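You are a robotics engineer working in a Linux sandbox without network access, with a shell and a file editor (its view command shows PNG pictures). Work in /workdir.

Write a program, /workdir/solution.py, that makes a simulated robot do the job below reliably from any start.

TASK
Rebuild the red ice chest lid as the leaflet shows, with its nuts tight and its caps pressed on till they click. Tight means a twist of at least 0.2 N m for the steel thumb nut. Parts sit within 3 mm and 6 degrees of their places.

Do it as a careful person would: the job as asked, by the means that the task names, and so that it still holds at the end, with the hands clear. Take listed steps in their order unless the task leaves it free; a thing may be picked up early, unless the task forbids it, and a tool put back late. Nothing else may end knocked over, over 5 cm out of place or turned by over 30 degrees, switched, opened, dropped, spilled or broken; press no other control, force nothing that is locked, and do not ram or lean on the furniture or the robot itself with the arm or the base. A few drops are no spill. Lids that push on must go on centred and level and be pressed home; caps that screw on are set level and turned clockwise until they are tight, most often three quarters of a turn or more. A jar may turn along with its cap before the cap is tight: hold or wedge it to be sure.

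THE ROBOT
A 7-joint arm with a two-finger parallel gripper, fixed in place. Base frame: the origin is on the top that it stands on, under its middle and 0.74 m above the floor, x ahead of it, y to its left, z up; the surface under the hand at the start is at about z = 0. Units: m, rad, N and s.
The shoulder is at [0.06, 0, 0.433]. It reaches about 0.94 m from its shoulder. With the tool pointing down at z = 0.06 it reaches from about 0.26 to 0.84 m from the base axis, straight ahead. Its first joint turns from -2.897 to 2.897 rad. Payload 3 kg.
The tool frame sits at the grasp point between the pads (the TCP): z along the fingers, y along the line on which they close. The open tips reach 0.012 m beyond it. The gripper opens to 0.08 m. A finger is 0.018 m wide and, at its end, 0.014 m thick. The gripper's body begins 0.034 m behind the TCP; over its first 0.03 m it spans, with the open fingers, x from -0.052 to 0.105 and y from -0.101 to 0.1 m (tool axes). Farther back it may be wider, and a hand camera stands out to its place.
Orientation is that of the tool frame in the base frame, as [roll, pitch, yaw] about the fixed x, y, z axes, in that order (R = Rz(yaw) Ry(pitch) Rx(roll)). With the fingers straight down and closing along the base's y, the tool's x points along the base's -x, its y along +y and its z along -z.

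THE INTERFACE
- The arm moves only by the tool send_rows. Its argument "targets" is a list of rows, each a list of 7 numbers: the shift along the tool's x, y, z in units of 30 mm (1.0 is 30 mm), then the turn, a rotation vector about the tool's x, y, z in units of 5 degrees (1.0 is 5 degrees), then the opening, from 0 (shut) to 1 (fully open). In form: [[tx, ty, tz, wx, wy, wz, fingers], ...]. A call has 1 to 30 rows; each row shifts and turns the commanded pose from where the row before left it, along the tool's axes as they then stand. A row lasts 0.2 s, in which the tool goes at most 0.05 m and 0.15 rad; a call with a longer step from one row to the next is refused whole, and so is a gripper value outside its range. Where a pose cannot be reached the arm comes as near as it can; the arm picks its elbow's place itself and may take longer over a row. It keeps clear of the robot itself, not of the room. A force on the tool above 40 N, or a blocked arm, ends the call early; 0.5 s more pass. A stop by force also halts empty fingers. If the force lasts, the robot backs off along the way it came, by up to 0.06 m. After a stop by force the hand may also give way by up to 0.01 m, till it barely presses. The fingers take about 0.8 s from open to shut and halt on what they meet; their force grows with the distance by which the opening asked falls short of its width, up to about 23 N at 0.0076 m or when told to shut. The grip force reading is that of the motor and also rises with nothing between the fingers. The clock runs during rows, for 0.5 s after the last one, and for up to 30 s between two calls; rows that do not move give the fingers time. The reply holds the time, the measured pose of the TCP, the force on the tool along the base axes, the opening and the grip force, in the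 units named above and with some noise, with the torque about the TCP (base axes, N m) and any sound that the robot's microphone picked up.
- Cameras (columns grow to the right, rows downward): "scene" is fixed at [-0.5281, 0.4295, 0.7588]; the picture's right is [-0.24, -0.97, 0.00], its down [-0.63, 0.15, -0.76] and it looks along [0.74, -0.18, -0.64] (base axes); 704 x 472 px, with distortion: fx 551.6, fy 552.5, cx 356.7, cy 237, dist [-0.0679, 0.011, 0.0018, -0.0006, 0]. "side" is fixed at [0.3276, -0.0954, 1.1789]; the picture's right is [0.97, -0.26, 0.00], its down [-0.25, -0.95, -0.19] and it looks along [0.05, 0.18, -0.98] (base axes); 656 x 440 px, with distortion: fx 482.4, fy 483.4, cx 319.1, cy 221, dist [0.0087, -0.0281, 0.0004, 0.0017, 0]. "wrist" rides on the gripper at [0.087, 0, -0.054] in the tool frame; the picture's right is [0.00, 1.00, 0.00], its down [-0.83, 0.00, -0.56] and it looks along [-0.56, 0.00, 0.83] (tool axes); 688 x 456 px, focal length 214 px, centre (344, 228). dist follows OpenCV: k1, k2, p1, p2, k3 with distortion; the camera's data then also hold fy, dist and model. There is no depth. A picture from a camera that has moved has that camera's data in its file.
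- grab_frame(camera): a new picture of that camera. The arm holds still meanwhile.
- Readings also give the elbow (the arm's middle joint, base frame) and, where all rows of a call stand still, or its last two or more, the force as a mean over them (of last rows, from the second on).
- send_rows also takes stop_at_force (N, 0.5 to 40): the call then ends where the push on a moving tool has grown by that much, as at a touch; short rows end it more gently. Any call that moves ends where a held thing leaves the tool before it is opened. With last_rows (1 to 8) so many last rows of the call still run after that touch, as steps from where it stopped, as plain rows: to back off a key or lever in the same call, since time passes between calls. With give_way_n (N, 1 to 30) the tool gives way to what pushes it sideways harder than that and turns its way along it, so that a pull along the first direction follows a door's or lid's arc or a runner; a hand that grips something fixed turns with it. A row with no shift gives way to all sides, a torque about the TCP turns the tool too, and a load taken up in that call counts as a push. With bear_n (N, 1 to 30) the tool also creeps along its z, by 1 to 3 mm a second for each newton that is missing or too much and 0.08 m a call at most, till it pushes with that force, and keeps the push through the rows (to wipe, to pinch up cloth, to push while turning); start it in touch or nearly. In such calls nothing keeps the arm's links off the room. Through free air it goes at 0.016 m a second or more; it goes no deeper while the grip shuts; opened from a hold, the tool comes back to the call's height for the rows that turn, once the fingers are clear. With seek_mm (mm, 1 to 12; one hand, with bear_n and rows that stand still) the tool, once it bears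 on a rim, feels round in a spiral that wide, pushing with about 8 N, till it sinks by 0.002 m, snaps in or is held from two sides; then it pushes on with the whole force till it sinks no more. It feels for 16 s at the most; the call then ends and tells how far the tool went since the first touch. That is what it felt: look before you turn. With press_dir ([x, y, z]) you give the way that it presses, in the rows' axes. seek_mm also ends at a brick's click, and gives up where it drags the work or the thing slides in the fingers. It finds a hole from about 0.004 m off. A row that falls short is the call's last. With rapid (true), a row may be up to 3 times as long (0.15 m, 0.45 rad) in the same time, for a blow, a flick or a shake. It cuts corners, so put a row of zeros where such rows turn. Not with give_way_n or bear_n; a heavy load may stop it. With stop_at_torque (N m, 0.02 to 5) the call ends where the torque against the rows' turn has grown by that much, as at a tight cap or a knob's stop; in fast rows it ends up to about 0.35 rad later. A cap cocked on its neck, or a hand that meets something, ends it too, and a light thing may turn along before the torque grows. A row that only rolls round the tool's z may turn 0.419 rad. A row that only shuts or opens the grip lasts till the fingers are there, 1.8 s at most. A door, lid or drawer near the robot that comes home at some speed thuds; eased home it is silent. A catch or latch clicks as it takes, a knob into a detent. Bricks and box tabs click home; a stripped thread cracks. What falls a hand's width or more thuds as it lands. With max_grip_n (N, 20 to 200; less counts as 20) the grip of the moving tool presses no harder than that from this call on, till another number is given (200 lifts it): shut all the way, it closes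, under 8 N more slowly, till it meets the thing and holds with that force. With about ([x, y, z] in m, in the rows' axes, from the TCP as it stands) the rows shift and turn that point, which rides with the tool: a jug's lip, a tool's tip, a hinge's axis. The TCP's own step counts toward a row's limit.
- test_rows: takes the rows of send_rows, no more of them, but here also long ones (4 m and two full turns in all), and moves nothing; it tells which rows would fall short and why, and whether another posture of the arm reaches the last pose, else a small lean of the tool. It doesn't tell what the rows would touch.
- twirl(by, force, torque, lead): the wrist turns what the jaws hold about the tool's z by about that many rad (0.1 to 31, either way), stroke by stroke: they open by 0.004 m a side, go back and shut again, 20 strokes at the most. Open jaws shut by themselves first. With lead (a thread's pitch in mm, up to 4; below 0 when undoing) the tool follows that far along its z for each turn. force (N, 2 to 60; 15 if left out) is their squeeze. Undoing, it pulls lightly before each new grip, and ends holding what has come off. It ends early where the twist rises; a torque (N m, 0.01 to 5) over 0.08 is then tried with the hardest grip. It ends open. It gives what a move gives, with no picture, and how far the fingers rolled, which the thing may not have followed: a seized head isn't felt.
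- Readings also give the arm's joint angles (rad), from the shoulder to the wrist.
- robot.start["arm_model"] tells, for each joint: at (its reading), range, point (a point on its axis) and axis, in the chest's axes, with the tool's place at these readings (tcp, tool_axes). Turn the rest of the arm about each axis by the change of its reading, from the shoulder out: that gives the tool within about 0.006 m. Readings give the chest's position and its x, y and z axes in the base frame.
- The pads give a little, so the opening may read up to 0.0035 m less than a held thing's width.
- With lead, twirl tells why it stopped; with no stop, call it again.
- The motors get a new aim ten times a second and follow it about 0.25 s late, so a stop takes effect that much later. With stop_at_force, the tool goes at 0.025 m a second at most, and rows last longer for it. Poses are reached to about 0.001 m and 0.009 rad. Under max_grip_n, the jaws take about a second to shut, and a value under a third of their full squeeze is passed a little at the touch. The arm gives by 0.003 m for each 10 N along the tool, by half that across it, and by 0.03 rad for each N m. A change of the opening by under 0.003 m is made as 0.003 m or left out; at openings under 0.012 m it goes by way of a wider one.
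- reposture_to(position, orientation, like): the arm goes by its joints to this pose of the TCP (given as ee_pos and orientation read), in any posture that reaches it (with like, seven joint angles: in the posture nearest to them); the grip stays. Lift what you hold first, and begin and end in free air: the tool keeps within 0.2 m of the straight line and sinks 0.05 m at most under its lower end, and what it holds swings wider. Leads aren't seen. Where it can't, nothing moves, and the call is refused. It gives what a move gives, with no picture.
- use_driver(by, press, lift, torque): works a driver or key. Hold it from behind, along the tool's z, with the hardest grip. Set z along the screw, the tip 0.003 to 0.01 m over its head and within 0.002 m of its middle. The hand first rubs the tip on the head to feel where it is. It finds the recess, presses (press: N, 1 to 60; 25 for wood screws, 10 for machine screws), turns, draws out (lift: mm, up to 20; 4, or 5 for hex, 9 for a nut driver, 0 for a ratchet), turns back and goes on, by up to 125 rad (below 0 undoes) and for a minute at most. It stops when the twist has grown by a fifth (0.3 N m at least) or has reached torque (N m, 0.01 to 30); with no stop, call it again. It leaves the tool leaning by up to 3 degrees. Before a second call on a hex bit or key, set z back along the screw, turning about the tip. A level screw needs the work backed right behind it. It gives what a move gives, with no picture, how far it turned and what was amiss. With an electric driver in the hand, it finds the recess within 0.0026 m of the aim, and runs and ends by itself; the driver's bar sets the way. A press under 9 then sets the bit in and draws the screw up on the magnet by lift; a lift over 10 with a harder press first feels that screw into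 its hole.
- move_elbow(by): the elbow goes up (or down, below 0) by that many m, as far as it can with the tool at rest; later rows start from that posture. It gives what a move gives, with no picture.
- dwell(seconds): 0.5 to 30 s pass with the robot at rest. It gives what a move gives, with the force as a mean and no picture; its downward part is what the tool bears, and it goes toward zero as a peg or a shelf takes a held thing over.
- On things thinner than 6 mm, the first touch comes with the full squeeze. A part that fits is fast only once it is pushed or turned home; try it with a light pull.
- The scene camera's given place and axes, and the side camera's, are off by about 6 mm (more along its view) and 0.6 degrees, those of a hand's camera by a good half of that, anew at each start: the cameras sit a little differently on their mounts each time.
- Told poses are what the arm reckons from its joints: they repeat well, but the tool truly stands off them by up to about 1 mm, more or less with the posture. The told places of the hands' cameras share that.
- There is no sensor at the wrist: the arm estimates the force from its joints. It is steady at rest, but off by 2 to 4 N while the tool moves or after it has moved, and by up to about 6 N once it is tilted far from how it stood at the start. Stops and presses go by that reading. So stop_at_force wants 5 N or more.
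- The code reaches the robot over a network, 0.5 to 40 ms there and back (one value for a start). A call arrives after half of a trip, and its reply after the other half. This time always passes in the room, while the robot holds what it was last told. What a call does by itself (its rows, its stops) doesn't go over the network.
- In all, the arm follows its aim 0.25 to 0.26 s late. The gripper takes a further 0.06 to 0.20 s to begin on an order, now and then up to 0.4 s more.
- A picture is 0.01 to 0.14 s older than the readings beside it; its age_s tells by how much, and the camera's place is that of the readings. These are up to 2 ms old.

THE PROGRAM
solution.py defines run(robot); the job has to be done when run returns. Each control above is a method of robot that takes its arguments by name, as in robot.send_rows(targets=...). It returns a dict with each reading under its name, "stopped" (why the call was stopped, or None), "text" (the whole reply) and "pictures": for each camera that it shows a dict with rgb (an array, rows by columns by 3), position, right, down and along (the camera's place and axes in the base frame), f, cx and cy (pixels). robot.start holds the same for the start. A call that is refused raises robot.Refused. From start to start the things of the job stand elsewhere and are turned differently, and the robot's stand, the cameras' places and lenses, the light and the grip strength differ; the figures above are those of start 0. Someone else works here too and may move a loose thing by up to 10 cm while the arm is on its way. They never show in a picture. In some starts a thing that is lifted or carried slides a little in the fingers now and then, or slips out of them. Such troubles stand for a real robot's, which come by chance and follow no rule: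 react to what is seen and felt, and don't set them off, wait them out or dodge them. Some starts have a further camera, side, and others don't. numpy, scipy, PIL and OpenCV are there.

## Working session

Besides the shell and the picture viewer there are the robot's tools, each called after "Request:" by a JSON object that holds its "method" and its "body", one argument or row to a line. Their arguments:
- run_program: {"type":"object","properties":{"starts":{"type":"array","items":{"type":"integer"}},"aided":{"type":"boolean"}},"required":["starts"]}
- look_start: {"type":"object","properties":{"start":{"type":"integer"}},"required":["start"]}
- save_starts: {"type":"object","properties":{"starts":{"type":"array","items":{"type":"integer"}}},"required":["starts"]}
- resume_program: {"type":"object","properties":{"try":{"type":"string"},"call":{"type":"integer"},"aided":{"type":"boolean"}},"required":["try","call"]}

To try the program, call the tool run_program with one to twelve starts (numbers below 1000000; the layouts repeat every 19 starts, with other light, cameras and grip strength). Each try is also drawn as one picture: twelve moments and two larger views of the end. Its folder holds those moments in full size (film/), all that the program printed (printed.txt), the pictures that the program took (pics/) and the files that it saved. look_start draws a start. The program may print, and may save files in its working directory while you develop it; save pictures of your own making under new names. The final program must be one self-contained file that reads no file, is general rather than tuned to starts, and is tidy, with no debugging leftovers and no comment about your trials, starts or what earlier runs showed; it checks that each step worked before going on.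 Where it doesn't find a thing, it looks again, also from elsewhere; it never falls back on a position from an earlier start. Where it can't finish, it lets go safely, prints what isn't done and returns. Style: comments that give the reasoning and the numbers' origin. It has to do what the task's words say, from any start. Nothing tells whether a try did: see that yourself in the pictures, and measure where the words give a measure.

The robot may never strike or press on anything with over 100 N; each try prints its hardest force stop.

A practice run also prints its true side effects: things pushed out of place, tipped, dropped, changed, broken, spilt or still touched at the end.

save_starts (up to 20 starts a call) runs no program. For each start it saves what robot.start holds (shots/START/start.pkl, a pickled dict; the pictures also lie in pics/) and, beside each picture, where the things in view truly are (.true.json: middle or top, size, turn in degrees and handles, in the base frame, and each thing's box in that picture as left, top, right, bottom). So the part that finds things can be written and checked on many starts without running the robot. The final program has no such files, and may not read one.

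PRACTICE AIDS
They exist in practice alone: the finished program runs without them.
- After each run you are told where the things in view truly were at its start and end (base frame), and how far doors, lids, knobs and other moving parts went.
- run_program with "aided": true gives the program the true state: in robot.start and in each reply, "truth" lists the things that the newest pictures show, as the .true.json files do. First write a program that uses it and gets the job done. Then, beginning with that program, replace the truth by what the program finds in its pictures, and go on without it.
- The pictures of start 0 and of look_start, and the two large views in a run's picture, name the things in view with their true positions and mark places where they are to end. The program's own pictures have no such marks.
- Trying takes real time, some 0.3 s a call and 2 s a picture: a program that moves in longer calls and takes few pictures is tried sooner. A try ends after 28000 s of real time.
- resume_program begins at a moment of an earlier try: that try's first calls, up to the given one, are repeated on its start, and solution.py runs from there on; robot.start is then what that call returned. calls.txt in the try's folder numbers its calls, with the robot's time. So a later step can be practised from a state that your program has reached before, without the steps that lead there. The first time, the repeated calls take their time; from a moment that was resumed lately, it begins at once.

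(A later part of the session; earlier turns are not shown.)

```bash
cd /workdir; cat dev/src/45_finding.py
```

```text
def part_edges(kind, screens=()):
    """For EdgeFit: the edges of a part that show in a view."""
    def edges(view, pose):
        rows = SHAPES[kind].edges(carry(inverse(pose), [view.eye])[0])
        return rows[view.shows(carry(pose, rows[:, 0]), [*STAND, *screens])]
    return edges


def swing_of(part, doubt):
    """The turn that moves a part's rim by `doubt`, 12 degrees at most; none for an upright drum."""
    return min(12 * DEG, doubt / part.shape.radius) if PERIOD[part.kind] or abs(part.pose[2, 2]) < 0.999 else 0


def fit_part(views, part, doubt, screens=(), rise=0.0, lean=0.0):
    """Fit a part that may have slid by `doubt`, and may lie higher or lower and lean otherwise."""
    return EdgeFit(views, part_edges(part.kind, screens), part.pose,
                   (doubt, doubt, rise, lean, lean, swing_of(part, doubt)), pivot=shift(*part.middle))


def ways_to_lie(kind, spot, doubt, boxes):
    """A part on each face that it can rest on, turned all round, and lowered at a spot onto upright boxes."""
    shape = SHAPES[kind]
    leans = {"nut": [(0, 0), (35, 0), (66, 0), (90, 0), (135, 0), (180, 0)],   # at 66 degrees it rests on both rims
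             "cap": [(0, 0), (90, 0), (180, 0)], "liner": [(0, 0)],
             "long foam": [(0, 0), (25, 0), (0, 40), (0, 90), (90, 0)],
             "hinge": [(0, 0), (180, 0), (90, 0), (-90, 0), (0, 90), (0, -90), (30, 0), (-30, 0), (0, 30), (0, -30)]}
    for lean in leans.get(kind, leans["long foam" if "foam" in kind else "hinge"]):
        pose = turn(*np.array(lean) * DEG) @ shift(*-shape.middle)
        step = 2 * swing_of(Part(kind, pose), doubt) or 2 * np.pi
        for yaw in np.arange(0, (PERIOD[kind] if lean == (0, 0) else 0) or 2 * np.pi, step):
            part = Part(kind, level(*spot[:2], yaw) @ pose, 1.0)
            # Only what is under its inner half surely bears it.
            under = carry(part.pose, shape.middle + (shape.spheres[:, :3] - shape.middle) / 2)
            tops = [box.corners()[:, 2].max() for box in boxes if (np.abs(box.local(under)[:, :2]) < box.half[:2]).all(1).any()]
            yield part.within(shift(z=max(tops) - carry(part.pose, shape.corners)[:, 2].min()))


def fit_stray(views, guesses, doubt, screens):
    """The pose that best explains the views, among the guesses and what lies near them; with its support."""
    def better(part, *spread):
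        fit = fit_part(views, part, spread[0], screens, *spread[1:])
        return Part(part.kind, fit.pose, fit.support * min(1, fit.count / 40))

    parts = [better(guess, doubt, 4 * MM * guess.awry) for guess in guesses]
    lean = min(20 * DEG, 0.015 / parts[0].shape.radius)
    for keep, scale in ((8, 1), (4, 0.7), (2, 0.4)):
        parts = sorted(parts, key=lambda part: -part.merit)[:keep]
        parts = [max(part, better(part, 4 * MM * scale, 5 * MM * scale, lean * scale), key=lambda part: part.merit)
                 for part in parts]
    return max(parts, key=lambda part: part.merit)


def by_its_bore(views, part):
    """The pose of a part; a cap is turned end for end if its bore shows on the wrong one.

    The bore has a fifth of the brightness of the rim round it, and the domed top is even.
    """
    flipped, vote = part.pose @ shift(z=part.shape.height) @ turn(x=np.pi), 0.0
    face = np.vstack([(0, 0, 0), np.c_[circle(6 * MM, sides=8), np.zeros(8)]])
    for view, (end, sign) in product(views, ((part.pose, 1), (flipped, -1))):
        facing, points = end[:3, 2] @ unit(end[:3, 3] - view.eye), carry(end, face)
        if part.kind == "cap" and facing > 0.3 and view.shows(points, STAND).all():
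            grey = sample(view.rgb, view.project(points)[None])[0].mean(1) + 1
            vote += sign * facing * (0.6 - min(1, grey[0] / np.median(grey[1:])))
    return flipped if vote < 0 else part.pose


def changes(before, after):
    """How clearly (0 to 1) each pixel has changed, beyond what exposure or a pixel's shift explains."""
    old, near = before.tones + np.median(after.tones - before.tones), np.ones((3, 3), np.uint8)
    excess = np.maximum(after.tones - cv2.dilate(old, near), cv2.erode(old, near) - after.tones).max(-1)
    return np.clip((excess - 0.05) / 0.1, 0, 1).astype(np.float32)


class Plan:
    """A stretch of table seen from above, merged from several views.

    Each view is thrown onto the levels of a part's top and bottom. What is not wood on both, in
    most views, is a footprint; gloss and knots in the wood move from view to view and drop out.
    """

    CELL = 2 * MM

    def __init__(self, views, frame, low, high, deck_colour, screens):
        """`screens` are boxes that may stand between the cameras and the table."""
        self.views, self.frame, self.low, self.deck_colour = views, frame, np.array(low), deck_colour
        x, y = np.meshgrid(*[np.arange(a, b, self.CELL) for a, b in zip(low, high)])
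        self.ground = carry(frame, np.stack([x, y, 0 * x], -1))
        self.free = np.ones(x.shape, np.uint8)
        self.masks, self.weights = [view.table_mask(screens) for view in views], []
        for view in views:   # near and steep views count most
            distance = np.linalg.norm(self.ground - view.eye, axis=-1)
            self.weights.append((view.eye[2] / distance ** 2) ** 2 * (distance < 0.55))

    def exclude(self, box):
        paint(self.free, (carry(inverse(self.frame), box.corners())[:, :2] - self.low) / self.CELL, 0)

    def merge(self, images, levels):
        """The weighted mean over the views of the least value on the levels; 0.25 where unseen."""
        total, weight = 0.25e-3, 1e-3
        for view, image, mask, share in zip(self.views, images, self.masks, self.weights):
            pixels = [view.project(self.ground + (0, 0, z)) for z in levels]
            share = share * np.min([sample(mask, place) for place in pixels], 0)
            total = total + share * np.min([sample(image, place) for place in pixels], 0)
            weight = weight + share
        return (total / weight).astype(np.float32)

    def footprints(self, kind, levels):
        red, green, blue = self.deck_colour
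        if "foam" in kind:   # log(blue / red) lies 0.6 above the deck's on foam, and below it on wood
            likeness = [(view.blueness - np.log(blue / red) - 0.1) / 0.2 for view in self.views]
        else:                # log(red / green) lies 0.3 (gloss) to 0.6 above the deck's on wood
            likeness = [(np.log(red / green) + 0.28 - view.redness) / 0.16 for view in self.views]
        return self.merge([np.clip(image, 0, 1).astype(np.float32) for image in likeness], levels)

    def pattern(self, kind, yaw):
        """A footprint (sum 1) with a 6 mm ring round it (sum -1)."""
        shape = SHAPES[kind]
        half = int(shape.radius / self.CELL) + 6
        fine = np.zeros((4 * (2 * half + 1),) * 2, np.uint8)
        for solid in shape.solids:
            paint(fine, 4 * (carry(turn(z=yaw), solid.corners)[:, :2] / self.CELL + half) + 1.5, 1)
        ring = cv2.dilate(fine, cv2.getStructuringElement(cv2.MORPH_ELLIPSE, (25, 25))) - fine
        inside, ring = (cv2.resize(image.astype(np.float32), None, fx=0.25, fy=0.25, interpolation=cv2.INTER_AREA)
                        for image in (fine, ring))
        return inside / inside.sum() - ring / ring.sum()

    def match(self, kind, levels):
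        """For each cell the best score of the kind's pattern, and its turn."""
        image = self.footprints(kind, levels) * self.free
        yaws = np.arange(0, PERIOD[kind] + 0.01, (3 if kind == "liner" else 7.5) * DEG)
        scores = np.array([cv2.filter2D(image, -1, self.pattern(kind, yaw), borderType=cv2.BORDER_REPLICATE)
                           for yaw in yaws])
        return scores.max(0), yaws[scores.argmax(0)]

    def best(self, kind, scores, yaws):
        cell = np.unravel_index((scores * self.free).argmax(), scores.shape)
        x, y = self.low + np.array(cell[::-1]) * self.CELL
        return Part(kind, self.frame @ level(x, y, yaws[cell]), scores[cell] * self.free[cell])

    def parts(self):
        """All that looks like a part. Large ones go first, as a small pattern also fits their corners."""
        found = []
        for rivals in RIVALS:
            matches = {kind: self.match(kind, LEVELS[kind]) for kind in rivals}
            while True:
                part = max((self.best(kind, *matches[kind]) for kind in rivals), key=lambda part: part.merit)
                if part.merit < 0.42:   # real parts score 0.55 to 0.9
                    break
                found.append(part)
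                self.exclude(part.box(3 * MM))
        return found

    def likely_spots(self, kind):
        """Where a part of a kind may lie, however turned: its pattern is tried at half its height."""
        matches = self.match(kind, (min(SHAPES[kind].height, 0.022) / 2,))
        for _ in range(3):
            part = self.best(kind, *matches)
            note("spot", part.middle, round(float(part.merit), 2))
            if part.merit > 0.2:
                yield part.middle
            self.exclude(part.box(8 * MM))
```

```bash
cd /workdir; cat dev/src/50_bench.py
```

```text
# ---------------------------------------------------------------------------
# What stands where, and the looks that find it out.
# ---------------------------------------------------------------------------

LEAFLET_LEAN = turn(x=60 * DEG)
LEAFLET_SIZE = (0.214, 0.306)  # half its width, and its length up the slope
LEAFLET_BEHIND = 0.236         # its foot stands about this far behind the nest's middle
NEIGHBOUR = -0.39              # another job fills the table to the left of this


class Bench:
    """The state of the workplace. Its frame is the nest's, with y pointing away from the robot."""

    CELL = 5 * MM
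    LINE = np.arange(-0.9, 0.9, CELL)   # the cells' places along either axis

    def __init__(self):
        self.frame = None
        self.nest = None       # the shell's pose between its cleats
        self.shell = None
        self.leaflet = None    # the middle of its lower edge
        self.wood = None       # the cells that have been seen as bare table
        self.bounds = None     # how far the table has been seen to reach: right, near, far
        self.loose = []        # parts on the table
        self.mounted = []      # parts on the shell, with poses in the shell's frame
        self.held = None       # the part in the hand, with its pose in the tool frame
        self.strays = []       # parts that have fallen, in the poses in which they were last known
        self.phantoms = []     # what looked like a part from afar, but not from close by
        self.reserved = []     # boxes round places that are to stay free

    def discard(self, part):
        """Strike a part off the list. One that lay awry was real, and has to be looked for again."""
        self.loose.remove(part)
        (self.strays if part.awry else self.phantoms).append(part)

    def settle(self, shell, views, paleness):
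        """Begin the bench anew from the shell's pose."""
        self.nest = self.shell = self.frame = shell
        if carry(inverse(shell), [(*AXIS, 0)])[0, 1] > 0:
            self.frame = shell @ turn(z=np.pi)
        self.wood = None
        self.see_table(views, paleness)

    def wood_in(self, view, paleness):
        """The cells that a view shows as wood, which is much redder than the pale things."""
        x, y = np.meshgrid(self.LINE, self.LINE)
        pixels = view.project(carry(self.frame, np.stack([x, y, 0 * x], -1)))
        wood = sample(view.redness * view.clear, pixels) > paleness + 0.28
        return binary_erosion(wood, iterations=1 + int(view.doubt / self.CELL))

    def see_table(self, views, paleness):
        """Extend the table's known bounds by the rows and columns that hold 10 cm of wood."""
        self.wood = np.any([self.wood_in(view, paleness) for view in views]
                           + [self.wood] * (self.wood is not None), 0)
        self.bounds = []
        for axis, side in ((0, 1), (1, -1), (1, 1)):
            lacking = (self.wood.sum(axis) * self.CELL < 0.1) & (side * self.LINE > 0.3)
            self.bounds.append(side * np.abs(self.LINE[lacking]).min(initial=0.9))

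    def is_table(self, points):
        """For each set of points, whether all are over the table and most have been seen bare."""
        local = carry(inverse(self.frame), points)[..., :2]
        bare = sample(self.wood.astype(np.float32), (local - self.LINE[0]) / self.CELL)
        return (bare.mean(-1) > 0.6) & (local.min(-2) > (NEIGHBOUR, self.bounds[1] + 0.01)).all(-1)

    def furniture(self):
        """What the arm keeps off besides the job: walls, leaflets and the neighbouring job.

        Walls stand 1 cm beyond where the table ends, behind and to the right. Until the leaflet
        has been seen it may be 8 cm along and 3 cm across from its place behind the nest.
        """
        right, _, far = self.bounds
        behind, (half, length) = self.frame @ shift(y=LEAFLET_BEHIND), LEAFLET_SIZE
        stand, along, across = (behind, 0.08, 0.03) if self.leaflet is None else (self.leaflet, 0, 0)
        return [Box((-half - along, 0, -0.2), (half + along, length, across), stand @ LEAFLET_LEAN, 8 * MM),
                Box((-0.8, 0, -0.2), (-0.29, length, 0.015), behind @ LEAFLET_LEAN),
                Box((-1.2, -0.15, 0), (NEIGHBOUR - 0.01, 0.3, 0.045), self.frame),
                Box((-1.2, -0.15, 0), (NEIGHBOUR - 0.07, 0.3, 0.2), self.frame),
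                Box((-2, far, 0), (2, 2, 2), self.frame),
                Box((right, -2, 0), (2, 2, 2), self.frame)]

    def cleats(self):
        """The four strips of the nest, 12 mm high."""
        ends = [((-45, 99, 0), (45, 114, 12)), ((149, -38, 0), (164, 38, 12))]
        return [Box(np.array(low) * MM, np.array(high) * MM, self.nest @ turn(z=yaw))
                for (low, high), yaw in product(ends, (0, np.pi))]

    def shell_boxes(self):
        """The shell's body, its studs and posts, and what is mounted on it."""
        boxes = [Box(SHELL_SIZE * (-1, -1, 0), SHELL_SIZE, self.shell)]
        boxes += [Box((*xy, DECK), (*xy, STUD_TOP - 3 * MM), self.shell, 3 * MM) for xy in (*STUDS, *POSTS)]
        return boxes + self.mounted_boxes(self.shell)

    def mounted_boxes(self, shell, pad=0.0):
        return [box for part in self.mounted for box in part.within(shell).boxes(pad)]

    def obstacles(self, *but):
        """All that stands in the hand's way, but for what it holds and the parts named."""
        if self.shell is None:
            return []
        lifted = any(part and part.kind in WHOLE for part in (self.held, *but))
        loose = [part.box(2 * MM) for part in self.loose if part not in but]
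        return self.furniture() + self.cleats() + ([] if lifted else self.shell_boxes()) + loose

    def shell_edges(self, view, pose):
        """The deck's rim and the rims of its empty pockets, as far as they show."""
        rows = np.concatenate([RIM] + POCKET_RIMS)
        return rows[view.shows(carry(pose, rows[:, 0]), STAND + self.mounted_boxes(pose, 2 * MM))]

    def shell_in(self, view, near):
        """The shell's pose as one close view shows it round a point, or None.

        It includes the play of the arm's joints in that posture, so it suits the next move only.
        """
        fit = EdgeFit([view], self.shell_edges, self.shell, (2.5 * MM, 2.5 * MM, 0.5 * MM, 0, 0, 1 * DEG),
                      bright=True, pivot=shift(*near))
        note("shell", round(fit.support, 2), fit.count, fit.change * fit.spread / MM, fit.doubt / MM)
        return shift(z=-fit.pose[2, 3]) @ fit.pose if fit.support > 0.7 and fit.count > 15 else None

    def find_leaflet(self, views, paleness):
        """Place the leaflet where its lower and right edges best part the white sheet from the wood."""
        half, slope = LEAFLET_SIZE[0], LEAFLET_LEAN[:3, 1]
        pairs = [((x, 0, 0) + gap * slope, (x, -gap, 0))
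                 for x, gap in lattice(np.linspace(-half, half, 16), (3 * MM, 8 * MM))]
        pairs += [((half - gap, 0, 0) + up * slope, (half + gap, 0, 0) + up * slope)
                  for up, gap in lattice(np.arange(2, 26, 4) * MM, (3 * MM, 8 * MM, 14 * MM))]
        poses = np.array([self.frame @ level(*place) for place in lattice(
            np.arange(-0.09, 0.09, 4 * MM), np.arange(0.2, 0.27, 3 * MM), np.arange(-5, 6) * DEG)])
        points, scores = carry(poses, np.reshape(pairs, (-1, 3))), 0.0
        for view in [view for view in views if apart(view.pose, self.frame @ shift(y=LEAFLET_BEHIND)) < 0.6]:
            pixels = view.project(points)
            wood = sample(np.clip((view.redness - paleness - 0.12) / 0.16, 0, 1).astype(np.float32), pixels)
            seen = sample(view.clear, pixels)
            scores += ((wood[:, 1::2] - wood[:, ::2]) * seen[:, 1::2] * seen[:, ::2]).sum(1)
        self.leaflet = poses[np.argmax(scores)]

    def plan(self, views, deck_colour, place=None, reach=2.0):
        """The table as the views show it, within `reach` of a place."""
        right, near, far = self.bounds
        middle = (inverse(self.frame) @ (self.frame if place is None else place))[:2, 3]
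        low, high = np.maximum((NEIGHBOUR, near), middle - reach), np.minimum((right, far), middle + reach)
        shell = self.shell_boxes()[:1] + self.mounted_boxes(self.shell)
        plan = Plan(views, self.frame, low, np.maximum(high, low + 0.01), deck_colour, STAND + self.furniture() + shell)
        for box in self.cleats() + shell + [part.box(3 * MM) for part in self.loose if part.awry]:
            plan.exclude(box)
        return plan

    def relist(self, plan, covered):
        """Take the flat parts from a plan, as far as it is meant to have `covered` them."""
        parts = list(filter(covered, plan.parts()))
        for part, phantom in product(parts, self.phantoms):
            if apart(part.pose, phantom.pose) < 8 * MM:
                part.merit /= 2
        self.loose = [part for part in self.loose if part.awry or not covered(part)] + parts
        note("listed", [(p.kind, p.pose[:2, 3].round(3).tolist(), round(float(p.merit), 2)) for p in parts])


class Eyes:
    """Aims the hand camera and keeps the bench up to date."""

    def __init__(self, arm, bench):
        self.arm, self.bench = arm, bench
        self.lens = Camera(arm.robot.start["pictures"]["wrist"])   # in the tool frame
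        self.lens.pose = inverse(arm.pose) @ self.lens.pose
        self.mount = np.eye(4)
        self.deck_colour = np.array([125.0, 110.0, 90.0])   # beige; measured once the shell is found
        self.portraits = []    # the last views of the lid in good order

    @property
    def paleness(self):
        return np.log(self.deck_colour[0] / self.deck_colour[1])

    def snap(self):
        picture = self.arm.robot.grab_frame(camera="wrist")["pictures"]["wrist"]
        screens = self.bench.held.within(self.arm.pose).boxes(3 * MM) if self.bench.held else []
        view = View(picture, self.mount, past_hand(self.lens, self.arm.opening), 0.0, screens)
        view.tool, view.posture = self.arm.aim, self.arm.joints
        return view

    def aims(self, target, distances, tilts=(0, 20, -20, 40), rows=(130, 210)):
        """Tool poses that show the target in the picture's middle column, from all sides."""
        poses = []
        for distance, tilt, row, yaw in product(distances, tilts, rows, np.arange(0, 360, 30)):
            ray = self.lens.pose[:3, :3] @ unit(np.array([0, (row - self.lens.centre[1]) / self.lens.focal[1], 1]))
            poses.append(shift(*target) @ turn(z=yaw * DEG) @ DOWN @ turn(y=tilt * DEG)
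                         @ shift(*-(self.lens.eye + distance * ray)))
        return np.array(poses)

    def sharpness(self, poses, points):
        """For each tool pose and each point on a level face, the pixels to a millimetre; 0 if unseen."""
        clear = cv2.erode(past_hand(self.lens, self.arm.opening), np.ones((25, 25), np.uint8), borderValue=0)
        local = carry(np.linalg.inv(poses), points)
        seen = sample(clear, self.lens.project(local)) > 0
        eyes = carry(poses, [self.lens.eye])[:, 0]
        for box in STAND + (self.bench.furniture() if self.bench.shell is not None else []):
            seen &= ~box.hides(eyes[:, None], points)
        distance = np.linalg.norm(points - eyes[:, None], axis=-1)
        steep = np.maximum(eyes[:, None, 2] - points[:, 2], 0) / distance
        return seen * self.lens.focal[0] * MM / distance * np.sqrt(steep)

    def look(self, poses, worth):
        """Take a picture from the worthiest of the poses that the arm can take with 12 mm to spare."""
        boxes = [Box(-box.half, box.half, box.frame, box.pad + 0.012) for box in self.bench.obstacles()]
        usable = (worth > 0) & (self.arm.hand_gap(poses, self.arm.opening, boxes, self.arm.load) > 6 * MM)
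        order = [i for i in np.argsort(-worth) if usable[i]]
        for first in range(0, min(len(order), 320), 16):
            batch = order[first:first + 16]
            postures, costs = self.arm.postures(poses[batch][:, None], self.arm.opening, boxes, self.arm.load)
            gain = worth[batch] / worth[order[0]] - 0.15 * costs
            for k in [k for k in np.argsort(-gain) if np.isfinite(costs[k])][:3]:
                try:
                    self.arm.travel(poses[batch[k]], postures[k])
                except Trouble:
                    if self.arm.dropped:
                        raise
                    continue
                return self.snap()
        return None

    def look_anew(self, target, points, distance, before):
        """A picture of the points round a target, from another side than the views `before`."""
        poses = self.aims(target, (distance, distance + 0.04))
        worth = np.minimum(self.sharpness(poses, points), 1.2).mean(1)
        for view in before:
            turned = wrap(np.array([heading(pose) for pose in poses]) - heading(view.tool))
            worth *= np.clip(np.abs(turned), 0.1, 1.3)
        return self.look(poses, worth)

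    def look_round(self, target, points, distances):
        """Pictures of the points round a target, each from another side."""
        views = []
        for distance in distances:
            views += filter(None, [self.look_anew(target, points, distance, views)])
        return views

    # -- the shell --

    def find_shell(self):
        """Find the shell and give close views of it. Where the first pictures mislead, add some from high above."""
        pictures = self.arm.robot.start["pictures"]
        views = [View(picture, clear=past_hand(self.lens, WIDE) if camera == "wrist" else None)
                 for camera, picture in pictures.items()]
        inward = np.append(AXIS + unit(self.arm.pose[:2, 3] - AXIS) * 0.33, 0.38)
        for again in range(3):
            for guess in shell_guesses(views)[:1 + again]:
                if close := self.study_shell(guess, views):
                    return close
            for yaw in np.arange(again * 45, 360, 90) * DEG:
                poses = np.array([shift(*inward) @ turn(z=yaw + more) @ DOWN for more in (0, 0.3, -0.3)])
                views += filter(None, [self.look(poses, np.ones(3))])
        raise Trouble("the lid shell was not found")

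    def study_shell(self, guess, views):
        """Look at the shell from five sides, which also calibrates the camera's mount."""
        bench, matches, close, taken = self.bench, [], [], []
        bench.settle(guess, views, self.paleness)
        rims = np.concatenate([RIM] + POCKET_RIMS)[::4, 0]
        for distance in (0.26, 0.17, 0.15, 0.17, 0.15):
            view = self.look_anew((*bench.shell[:2, 3], DECK), carry(bench.shell, rims), distance, taken)
            if view is None:
                continue
            taken.append(view)
            # Before the first calibration the camera's distance is uncertain too: try three.
            starts = [(0, (8 * MM, 8 * MM, 4 * MM, 0.005, 0.005, 2 * DEG))] if matches else [
                (z, (0.025, 0.025, 4 * MM, 0.005, 0.005, 5 * DEG)) for z in (-7 * MM, 0, 7 * MM)]
            fit = max((EdgeFit([view], bench.shell_edges, shift(z=z) @ bench.shell, spread, bright=True)
                       for z, spread in starts), key=lambda fit: fit.support)
            note("study", round(fit.support, 2), fit.count)
            if fit.support < 0.7 or fit.count < 60:
                views.append(view)
                if not matches:
                    return []
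                continue
            matches += fit.matches
            close.append(view)
            self.mount, bench.shell = calibrate(matches, self.mount, bench.shell)
            for view in close:
                view.pose = view.told @ self.mount
            bench.settle(bench.shell, views + close, self.paleness)
        if len(close) < 3:
            return []
        bench.nest = bench.shell = self.hinge_side_out(close)
        ribs = carry(bench.shell, lattice((-0.059, 0, 0.059), np.linspace(-0.06, 0.06, 7), (DECK,)))
        self.deck_colour = np.median([colour for view in close for colour in
                                      sample(view.rgb, view.project(ribs)[None])[0][view.shows(ribs, STAND)]], axis=0)
        return close

    def hinge_side_out(self, views):
        """Turn the shell's frame half round if its studs and pins stand where plain deck should be."""
        patch = lattice(np.arange(-5, 6) * MM, np.arange(-5, 6) * MM, (DECK,))
        marks = [(x + pin, y, 0) for (x, y), pin in product(STUDS, (-18 * MM, 0, 18 * MM))]
        roughness = []
        for pose in (self.bench.shell, self.bench.shell @ turn(z=np.pi)):
            patches = [(view, carry(pose, patch + mark)) for view, mark in product(views, marks)]
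            greens = [sample(view.rgb, view.project(points)[None])[0, :, 1] for view, points in patches
                      if view.shows(points, STAND).all()]
            roughness.append(np.median([green.std() / green.mean() for green in greens] or [0]))
        return self.bench.shell @ turn(z=np.pi * (roughness[1] > roughness[0]))

    def follow_shell(self):
        """Measure the shell anew from two sides: work on it shifts it, and so may other people."""
        bench, views = self.bench, []
        for distances, doubts in (((0.17, 0.22), (4 * MM, 20 * MM)), ((0.28, 0.28), (20 * MM,))):
            views += self.look_round((*bench.shell[:2, 3], DECK), carry(bench.shell, RIM[::4, 0]), distances)
            guesses = [bench.shell] if len(doubts) > 1 else [
                guess @ turn(z=np.pi * (guess[:, 0] @ bench.shell[:, 0] < 0)) for guess in shell_guesses(views)[:3]]
            for guess, doubt in product(guesses, doubts):
                fit = EdgeFit(views, bench.shell_edges, guess, (doubt, doubt, 0, 0, 0, doubt / 0.15), bright=True)
                note("follow", round(fit.support, 2), fit.count, (inverse(bench.shell) @ fit.pose)[:2, 3] / MM, heading(inverse(bench.shell) @ fit.pose) / DEG)
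                # The long sides alone give 0.6; but between its cleats the shell cannot have slid along them.
                if fit.support > (0.55 if differ(fit.pose, bench.nest) < 3 * MM else 0.7) and fit.count > 60:
                    bench.shell = fit.pose
                    return views
        raise Trouble("the shell was not found again")

    # -- the table --

    def table_points(self, cell):
        """Points of the table, between the neighbouring job and the walls, that the arm might reach."""
        right, near, far = self.bench.bounds
        points = carry(self.bench.frame, lattice(np.arange(-0.36, right - 0.02, cell),
                                                 np.arange(near + 0.02, far - 0.02, cell), (0.01,)))
        taken = np.any([box.distance(points) < 0 for box in STAND + self.bench.furniture() + self.bench.shell_boxes()], 0)
        return points[~taken & (np.linalg.norm(points[:, :2] - AXIS, axis=1) < 0.95)]

    def cover(self, views, enough=0.5):
        """Add pictures until they show all of the table with `enough` pixels to a millimetre."""
        points = self.table_points(0.04)
        poses = np.concatenate([self.aims(target, (0.3,), (0, -20, 30), (170,))[k % 2::2]
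                                for k, target in enumerate(self.table_points(0.12))])
        poses = poses[self.arm.hand_gap(poses, self.arm.opening, self.bench.obstacles()) > 0.02]
        covers, wanted = self.sharpness(poses, points) > enough, np.ones(len(points), bool)
        while len(views) < 24:
            for view in views:
                wanted &= self.sharpness(view.tool[None], points)[0] < 0.95 * enough
            worth = (covers & wanted).sum(1).astype(float)
            view = self.look(poses, worth * (worth >= 2))
            if view is None:
                break
            views.append(view)
            self.bench.see_table([view], self.paleness)

    def survey(self, views):
        """List all loose parts. Once the leaflet is placed, more of the table is known to be open."""
        if self.bench.leaflet is None:
            corner = carry(self.bench.frame, lattice(np.arange(0.12, 0.31, 0.03), (0.16, 0.19), (0,)))
            views += self.look_round(corner.mean(0), corner, (0.24, 0.24))
            self.bench.find_leaflet(views, self.paleness)
            note("leaflet", (inverse(self.bench.frame) @ self.bench.leaflet)[:2, 3] / MM)
        self.cover(views)
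        self.bench.relist(self.bench.plan(views, self.deck_colour), lambda part: True)

    def look_about(self, place, radius):
        """A plan of the table round a place; it runs on by half a liner's length."""
        points = self.table_points(0.02)
        points = points[np.argsort(np.linalg.norm(points[:, :2] - place[:2, 3], axis=1))[:int(np.pi * (radius / 0.02) ** 2)]]
        views = self.look_round((*place[:2, 3], 0), points, (0.22, 0.22, 0.18))
        return self.bench.plan(views, self.deck_colour, place, radius + 0.16)

    def search(self, place, radius=0.13):
        """List anew the parts round a place; by default as far as someone may have moved one."""
        self.bench.relist(self.look_about(place, radius), lambda part: apart(part.pose, place) < radius)

    # -- parts that have fallen --

    def spots_on_lid(self, kind):
        """Where the lid looks otherwise than in its last portraits, the likeliest spot first."""
        size, found = SHAPES[kind].radius, []
        spots = carry(self.bench.shell, lattice(np.arange(-0.18, 0.18, 3 * MM), np.arange(-0.13, 0.13, 3 * MM),
                                                (0.025, 0.037, 0.05)))
        for before in self.portraits:
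            self.arm.travel(before.tool, before.posture)
            after = self.snap()
            clear, pixels = (before.clear * after.clear).astype(np.float32), after.project(spots)[None]
            change = cv2.GaussianBlur(changes(before, after) * clear, (0, 0), 0.6 * size * after.focal[0] / 0.2)
            found.append(np.where(sample(clear, pixels) > 0.99, sample(change, pixels), np.nan)[0])
        # A change counts as far as both views show it, and half where only one can.
        score = np.nan_to_num(np.fmin.reduce(found) / (1 + np.isnan(found).sum(0))) if found else np.zeros(1)
        for _ in range(3):
            note("change", spots[score.argmax()], round(float(score.max()), 2))
            if score.max() < 0.08:
                break
            spot = spots[score.argmax()]
            yield spot
            score[np.linalg.norm(spots - spot, axis=1) < size + 0.015] = 0

    def spots_on_table(self, kind, plan):
        for part in self.bench.loose:
            if part.merit > 0.55:
                plan.exclude(part.box(3 * MM))
        return plan.likely_spots(kind)

    def spots_for(self, stray):
        """Where a part that has gone astray may lie. The pictures are taken only as they are needed."""
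        over_lid = self.bench.shell_boxes()[0].distance(stray.middle * (1, 1, 0)) < stray.shape.radius
        if over_lid:
            yield from self.spots_on_lid(stray.kind)
        yield from self.spots_on_table(stray.kind, self.look_about(stray.pose, 0.13))
        if not over_lid:
            yield from self.spots_on_lid(stray.kind)
        views = []
        self.cover(views)
        yield from self.spots_on_table(stray.kind, self.bench.plan(views, self.deck_colour))

    def study(self, kind, spot):
        """The part that best explains three close views of a spot, however it lies; its merit tells how well."""
        bench, size = self.bench, SHAPES[kind].radius
        views = self.look_round(spot, spot + np.c_[circle(size, sides=8), np.zeros(8)], (0.11 + 0.7 * size,) * 3)
        if len(views) < 2:
            return Part(kind, shift(*spot))
        doubt, boxes = max(10 * MM, size / 4), bench.shell_boxes()
        part = fit_stray(views, ways_to_lie(kind, spot, doubt, [TABLE] + bench.cleats() + boxes), doubt, boxes)
        part.pose = by_its_bore(views, part)
        note("studied", kind, part.middle / MM, round(part.merit, 2), "tilt", np.arccos(part.pose[2, 2].clip(-1, 1)) / DEG)
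        feet = carry(part.pose, part.shape.corners)[part.shape.corners[:, 2] < 1 * MM, 2]
        if np.abs(feet).max() < 4 * MM:
            part.pose = fit_part(views, Part(kind, level(*part.pose[:2, 3], heading(part.pose))), 3 * MM, boxes).pose
        return part

    def hunt(self, stray):
        """Find a part that has fallen, and list it in place of whatever it was taken for.

        True poses have merits of 0.5 to 0.8, false ones up to 0.46. A doubtful find has to outdo two more spots.
        """
        bench, finds = self.bench, []
        known = [part.within(bench.shell) for part in bench.mounted] + [part for part in bench.loose if part.merit > 0.55]
        for spot in self.spots_for(stray):
            part = self.study(stray.kind, spot)
            part.merit *= all(np.linalg.norm(part.middle - other.middle) > 8 * MM for other in known)
            if finds or part.merit > 0.42:
                finds.append(part)
            if part.merit > 0.52 or len(finds) > 2:
                break
        if finds:
            part = Part(stray.kind, max(finds, key=lambda part: part.merit).pose, 1.0)
            bench.loose = [other for other in bench.loose
                           if other.merit > 0.55 or part.box(5 * MM).distance(other.middle) > 0] + [part]

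    def round_up(self):
        """Look for everything that has gone astray."""
        while self.bench.strays:
            self.arm.set_fingers(WIDE)
            self.hunt(self.bench.strays[0])
            self.bench.strays.pop(0)
```

```bash
cd /workdir; sed -n 1,290p dev/src/60_hands.py
```

```text
# ---------------------------------------------------------------------------
# Picking parts up and setting them down.
# ---------------------------------------------------------------------------

def in_hand(part_pose, tool, grip):
    """The part's pose in the tool frame once the pads have centred it and lie flat on it."""
    pose = inverse(tool) @ part_pose
    middle, axis = carry(pose, [grip.middle])[0], pose[:3, :3] @ grip.axis
    swing = np.cross(axis, (0, np.sign(axis[1]), 0))
    swing = unit(swing) * np.arcsin(np.linalg.norm(swing))
    return shift(middle[0], 0, middle[2]) @ turn(*swing) @ shift(*-middle) @ pose


def attitude(yaw, tilt=0, roll=0):
    """The hand with its camera toward `yaw`, leaning back by `tilt` and sideways by `roll` (degrees)."""
    return turn(z=yaw * DEG) @ DOWN @ turn(y=tilt * DEG) @ turn(x=roll * DEG)


class Grip:
    """A way to take a part. It is given in mm and degrees, in the part's frame if that lies flat.

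    The pads close at (x, y) on two faces `width` apart, the camera toward `yaw`, the lowest
    fingertip `tips` above the underside. For tight places the hand may lean back (`tilt`) or
    sideways (`roll`), or stand turned (`skew`) or off the middle (`aside`): closing then draws
    the light part into line. The price is 0 for the best grip, and under 1 for upright ones.
    For a part that lies awry the figures refer to another `frame`. With that, or with a roll,
    the grip is rough: it holds the part too vaguely for mounting, and serves to lay it down anew.
    """

    def __init__(self, x, y, tips, yaw, width, price, tilt=0, roll=0, skew=0, aside=0, frame=None):
        self.rough, frame = frame is not None or roll != 0, np.eye(4) if frame is None else frame
        self.width = width * MM
        self.span = (width + 2 * abs(aside) + 30 * abs(np.sin(skew * DEG)) + 14 * abs(np.sin(roll * DEG))) * MM
        frame = frame @ shift(x * MM, y * MM, tips * MM + TIP * np.cos(tilt * DEG) + FINGER * abs(np.sin(tilt * DEG)))
        self.middle, self.axis = frame[:3, 3], (frame @ turn(z=yaw * DEG))[:3, 1]
        self.pose = frame @ attitude(yaw + skew, tilt, roll) @ shift(y=aside * MM)
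        self.price = price + bool(tilt) + abs(tilt) / 40 + bool(skew or aside) + abs(skew) / 15 + abs(aside) / 16

    @property
    def held(self):
        return in_hand(np.eye(4), self.pose, self)


@cache
def grips_for(kind):
    tilts, across, along = (0, 15, -15, 30, 43), (90, -90), (0, 180)
    if "foam" in kind:
        # 12 mm of the block between the pads, which is as much as will stand proud of the deck.
        ys = (0, -20, 20) if kind == "long foam" else (0, -10, 10)
        grips = [Grip(0, y, 17, yaw, 41, abs(y) / 60, tilt) for y, yaw, tilt in product(ys, across, tilts)]
        grips += [Grip(0, y, 17, yaw, 41, abs(y) / 60, tilt, aside=aside)
                  for y, yaw, tilt, aside in product(ys, across, (0, 20), (-8, 8, -16, 16))]
        # In the lane between shell and leaflet, the hand's broad side has to lean away from the leaflet.
        grips += [Grip(0, y, tips, yaw, 41, 4 + abs(y) / 60 + roll / 20, roll=side * roll, aside=side * aside)
                  for y, tips, yaw, side, roll, aside in
                  product(np.multiply(ys, 1.4), (14, 18), across, (-1, 1), (10, 15, 20), (0, 7, 14))]
        if kind == "short foam":
            grips += [Grip(0, 0, 17, yaw, 64, 0.6, tilt) for yaw, tilt in product(along, tilts)]
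        return grips
    if kind in ("hinge", "latch"):
        # By the ends of the row of holes, so that a push on the stud cannot tip the plate.
        if kind == "hinge":
            holds = [(0, 1, 90, 50, 0), (0, 9, 90, 50, 0.7), (0, 3.5, 0, 33, 1.5), (-18, 9, 0, 44, 1.5), (18, 9, 0, 44, 1.5)]
        else:
            holds = [(0, -1, 90, 52, 0), (0, -9, 90, 52, 0.7), (0, -11, 0, 48, 1.5)]
        return [Grip(x, y, 1.5, yaw + half, width, price, tilt, skew=skew)
                for (x, y, yaw, width, price), half, tilt, skew in product(holds, along, tilts, (0, -20, 20))]
    if kind == "liner":
        return [Grip(x, 0, 16.5, yaw, 17.4, abs(x) / 30, tilt) for x, yaw, tilt in product((0, -15, 15), along, tilts)]
    if kind == "shell":   # by the rib between the middle pockets, 2 mm off their floors
        return [Grip(0, y, 10, yaw, 16, abs(y) / 20, tilt) for y, yaw, tilt in product((0, -10, 10), across, tilts)]
    if kind == "lid":     # by the liner's handle, across it or end to end
        return [Grip(0, 0, 42, yaw, width, price, tilt) for yaws, width, price in ((along, 17.4, 0), (across, 70, 0.5))
                for yaw, tilt in product(yaws, tilts)]
    # At 9 mm the fingertips stay above the latch's hook beside a nut, and the liner's back beside a cap.
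    # Under the stand's plate the hand has to lean far back, and only the fingers' ends get there.
    width, yaws = 24 if kind == "nut" else 17.5, range(0, 360, 15)
    return ([Grip(0, 0, 9, yaw, width, 0, tilt) for yaw, tilt in product(yaws, tilts)]
            + [Grip(0, 0, 9, yaw, width, 1, tilt, aside=aside) for yaw, tilt, aside in product(yaws, (0, 30), (-20, 20))]
            + [Grip(-short * np.cos(yaw * DEG), -short * np.sin(yaw * DEG), 6.5, yaw, width, short / 10, tilt)
               for yaw, tilt, short in product(range(0, 360, 5), (43, 49, 55), (4, 7))])


def rough_grips(part):
    """The grips for a part that lies awry: on each pair of faces whose normal is about level."""
    x, y, z = np.eye(3)
    rim = [(np.cos(angle), np.sin(angle), 0) for angle in np.arange(0, 180, 15) * DEG]
    foam = [((0, along, 15), axis, width) for along in (0, -15, 15) for axis, width in ((x, 41), (z, 30))]
    holds = {"long foam": foam, "short foam": foam + [((0, 0, 15), y, 64)],
             "hinge": [((0, along, 4), x, 50) for along in (3, -6, 13)] + [((0, 3.5, 4), y, 33), ((0, 0, 4), z, 8)],
             "latch": [((0, along, 4), x, 52) for along in (-5, -16, 6)] + [((0, -11, 7), y, 48), ((0, -5, 4), z, 8)],
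             "liner": [((along, 0, 26), y, 17.4) for along in (0, -15, 15)],
             "nut": [((0, 0, 13), axis, 24) for axis in rim] + [((0, 0, 9), z, 18)],
             "cap": [((0, 0, 8.5), axis, 17.5) for axis in rim] + [((0, 0, 8.5), z, 17)]}[part.kind]
    grips = []
    for middle, axis, width in holds:
        east, north, up = part.pose[:3, :3] @ axis
        if abs(up) < (0.7 if PERIOD[part.kind] else 0.3):
            frame = level(*carry(part.pose, [np.array(middle) * MM])[0, :2], np.arctan2(-east, north),
                          carry(part.pose, [np.array(middle) * MM])[0, 2]) @ turn(x=np.arcsin(up))
            grips += [Grip(0, 0, -deep, yaw, width, (12 - deep) / 6 + 3 * abs(up) - bool(tilt), tilt, frame=inverse(part.pose) @ frame)
                      for deep, yaw, tilt in product((12, 9, 6, 3, 0), (0, 180), (0, 15, -15, -27, 30, 43))]
    return grips


def releases(kind, grip):
    """Poses over a level spot in which a part in a rough grip may be let go, with prices; the best first.

    The hand leans as far as the table allows, to bring the part upright or at least nearer to it.
    """
    hand, held, options = hand_spheres(grip.width + 6 * MM), grip.held, []
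    for tilt, roll in product(range(-40, 66, 5), range(-50, 51, 10)):
        tool = attitude(0, tilt, roll)
        pose = turn(z=-heading(tool @ held)) @ tool @ held
        foot = carry(pose, SHAPES[kind].corners)[:, 2].min()
        fall = max(0, foot + 3 * MM - (carry(tool, hand[:, :3])[:, 2] - hand[:, 3]).min())
        lean = np.arccos(min(1, abs(pose[2, 2]) if "foam" in kind else max(-1, pose[2, 2])))
        price = lean / (8 * DEG) + fall / (4 * MM) + (abs(tilt) + abs(roll)) / 40
        options.append((price, shift(-pose[0, 3], -pose[1, 3], fall - foot) @ pose))
    return sorted(options, key=lambda option: option[0])


def touches_at(spots):
    """Poses in which the shut fingers stand on one of the spots, the first being the best; and their prices."""
    leans = [(0, 0), (20, 0), (-15, 0), (35, 0), *product((0, 15), (-32, -26, -15, 15, 26, 32))]
    poses, prices = [], []
    for (rank, spot), yaw, (tilt, roll) in product(enumerate(spots), range(0, 360, 10), leans):
        hand = attitude(yaw, tilt, roll)
        lowest = np.array([-FINGER * np.sign(hand[2, 0].round(3)), -14 * MM * np.sign(hand[2, 1].round(3)), TIP])
        poses.append(shift(*spot) @ hand @ shift(*-lowest))
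        prices.append(rank / 10 + (abs(tilt) + abs(roll)) / 30)
    return np.array(poses), np.array(prices)


# Where the fingertips can stand on a part to drag it (mm).
TOPS = {"long foam": [(0, 0, 30.5), (0, -25, 30.5), (0, 25, 30.5)], "short foam": [(0, 0, 30.5)],
        "hinge": [(0, 4, 8), (0, -7, 8), (-17, 0, 8), (17, 0, 8), (-18, 22, 12), (18, 22, 12)],
        "latch": [(0, -5, 8), (0, 7, 8), (-18, -14, 8), (18, -14, 8)],
        "liner": [(0, 0, 31), (-80, 0, 14.6), (80, 0, 14.6)]}


@dataclass(eq=False)
class Reach:
    """How to get at a part: the way leads along the fingers to the grip."""
    part: Part
    grip: Grip
    opening: float
    way: Way
    lift: Way = None   # the way by which the part could have come down


class Hands:
    """Takes and leaves parts."""

    HOVER = 0.075   # this far back from a grip, the part is in the middle of the hand's picture
    LIFT = 0.05     # carried this high, a part clears everything on the table or on the shell
    TOUCH = 6       # N; the force reading wanders by up to 4 N while the arm moves
    REGRIP = 8.0    # the price of a grip that has to be changed before the part can be mounted

    def __init__(self, arm, bench, eyes):
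        self.arm, self.bench, self.eyes = arm, bench, eyes
        self.grip = None
        self.origin = None    # where the held part was taken from
        self.way_out = []     # tool poses that lead from the work back to free air
        self.depth = 0        # how many parts are waiting for others to be moved
        self.doubted = None   # the pose of the part that last seemed to have moved under the hand

    def hold(self, part):
        self.bench.held = part
        self.arm.load = NOTHING if part is None else part.spheres

    def shut(self, kind):
        """Hard parts get the full grip, foam no more than it takes to hold it safely."""
        self.arm.set_fingers(0, max_grip_n=22 if "foam" in kind else 200)

    def feels(self, kind, grip):
        """Whether the shut fingers have the part. Foam gives by about 17 mm, the pads by up to 3.5 mm."""
        give = 30 * MM if "foam" in kind else 5 * MM
        return grip.width - give < self.arm.opening < grip.width + 3 * MM

    def carefully(self, stopped=None):
        """Check a move that was made with a part in the hand."""
        kind = self.bench.held.kind
        if self.arm.dropped or not self.feels(kind, self.grip):
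            raise Trouble(f"the {kind} slipped out of the fingers")
        if stopped:
            raise Trouble(f"a move with the {kind} was stopped: {stopped}")

    def back_out(self):
        """Go back to free air, from as far as the tool has got on its way in; gives the reason if that fails."""
        poses, self.way_out, here = self.way_out, [], self.arm.aim
        legs = [k for k, (a, b) in enumerate(zip(poses, poses[1:]), 1)
                if differ(a, here) + differ(here, b) < differ(a, b) + 2 * MM]
        return self.arm.move(*poses[max(legs, default=0):], step=0.02) if poses else None

    # -- picking --

    def reaches(self, part, grips, boxes):
        """The free ways to those grips, with 7 mm beside each pad or, at a price, 3 mm."""
        own = part.boxes(-0.5 * MM) if PERIOD[part.kind] else []
        for span, (room, penalty) in product({grip.span for grip in grips}, ((14 * MM, 0), (6 * MM, 0.5))):
            some, opening = [grip for grip in grips if grip.span == span], min(WIDE, span + room)
            ways = np.array([[part.pose @ grip.pose @ shift(z=-back) for back in (self.HOVER, 0.03, 0)] for grip in some])
            postures, costs = self.arm.postures(ways, opening, boxes + own)
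            # The robot itself stays about 9 mm off its stand.
            for gap, others in ((8 * MM, boxes), (12 * MM, [])):
                costs += 100 * np.maximum(0, gap - self.arm.hand_gap(ways[:, -1], opening, others, table=False))
            costs += penalty
            for grip, poses, posture, cost in zip(some, ways, postures, costs):
                if np.isfinite(cost):
                    yield Reach(part, grip, opening, Way(cost + grip.price, poses, posture))

    def lifting(self, held, tool, grip, boxes):
        """The way by which a part, gripped at this tool pose, could have come down."""
        return self.arm.way_in([tool], grip.width, boxes, held.spheres, self.LIFT)

    def plan_pick(self, part, onward=lambda grip: 0.0, ignoring=()):
        """The cheapest Reach for a part, or None. `onward` gives the cost of going on from a grip."""
        boxes, grips = self.bench.obstacles(part, *ignoring), rough_grips(part) if part.awry else grips_for(part.kind)
        best, enough = None, np.inf   # reaches that cost more than `enough` will hardly be better in all
        for price in sorted({int(grip.price) for grip in grips}):
            if price > enough:
                break
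            found = self.reaches(part, [grip for grip in grips if int(grip.price) == price], boxes)
            for reach in sorted(found, key=lambda reach: reach.way.cost):
                if reach.way.cost > enough:
                    break
                there = reach.way.cost
                further = releases(part.kind, reach.grip)[0][0] if reach.grip.rough else onward(reach.grip)
                reach.way.cost += further
                if best is None or reach.way.cost < best.way.cost:
                    reach.lift = self.lifting(Part(part.kind, reach.grip.held), reach.way.poses[-1], reach.grip, boxes)
                if reach.lift:
                    best, enough = reach, there + (further if further >= self.REGRIP or reach.grip.rough else further / 2)
        return best

    def plan_any(self, parts, onward=lambda grip: 0.0):
        """The cheapest Reach for one of the parts; or None, after moving something so that there may be one."""
        if reaches := [reach for part in parts if (reach := self.plan_pick(part, onward))]:
            return min(reaches, key=lambda reach: reach.way.cost)
        if not (any(self.make_way(part, onward) for part in parts) or any(map(self.drag, parts))):
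            self.bench.phantoms += [part for part in parts if part.merit < 1]
            raise Blocked(f"no {parts[0].kind} can be reached", parts[0].pose)
        return None

    def inspect(self, part, view):
        """Measure a part in a close view; the first time, try the kinds it may have been taken for."""
        if part.kind in WHOLE:
            pose = self.bench.shell_in(view, part.pose[:3, 3])
            if pose is None:
                self.eyes.follow_shell()
                raise Trouble("the shell had moved")
            part.pose = pose
            return
        guesses = [part]
        if part.merit < 1:
            middle = part.box().frame
            for kind in next(rivals for rivals in RIVALS if part.kind in rivals):
                centre = Part(kind, np.eye(4)).box().frame[:3, 3]
                guesses += [Part(kind, middle @ turn(z=yaw) @ shift(-centre[0], -centre[1], -middle[2, 3]))
                            for yaw in ((0, np.pi) if PERIOD[kind] > np.pi else (0,)) if yaw or kind != part.kind]
        fits = [fit_part([view], guess, (4 if part.awry else 8) * MM, self.bench.shell_boxes()) for guess in guesses]
        best = np.argmax([fit.support + 0.06 * (guess is part) for fit, guess in zip(fits, guesses)])
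        note("inspect", [(g.kind, round(f.support, 2), f.count) for g, f in zip(guesses, fits)], (fits[best].pose[:3, 3] - part.pose[:3, 3]) / MM)
        if fits[best].support < (0.3 if part.awry else 0.45) or fits[best].count < 15:
            self.bench.discard(part)
            raise Missing(f"the {part.kind} is not where it was seen", part.pose)
        part.kind, part.pose, part.merit = guesses[best].kind, fits[best].pose, 1.0
        part.pose = by_its_bore([view], part)

    def has_moved(self, part):
        """A last look before closing: an oblong part may have slid along the pads unfelt."""
        if not PERIOD[part.kind] or part.kind in WHOLE or part.awry or (
                self.doubted is not None and differ(self.doubted, part.pose) < 3 * MM):
            return False
        fit = fit_part([self.eyes.snap()], part, 8 * MM)
        note("last look", round(fit.support, 2), fit.count, (fit.pose[:3, 3] - part.pose[:3, 3]) / MM)
        self.doubted = part.pose if fit.support < 0.3 or apart(fit.pose, part.pose) > 3 * MM else None
        return self.doubted is not None

    def missed(self, part, message):
        """The Trouble after a grip that failed; it may well have upset a part that lay awry."""
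        if part.awry:
            self.bench.discard(part)
        return Missing(message, part.pose)

    def pick(self, reach):
        """Look once more from above a part, take it and lift it. Gives False if it has to be planned anew."""
        arm, part, grip = self.arm, reach.part, reach.grip
        kind, upward, hover, boxes = part.kind, part.pose[:3, 2], reach.way.poses[0], self.bench.obstacles(part)
```

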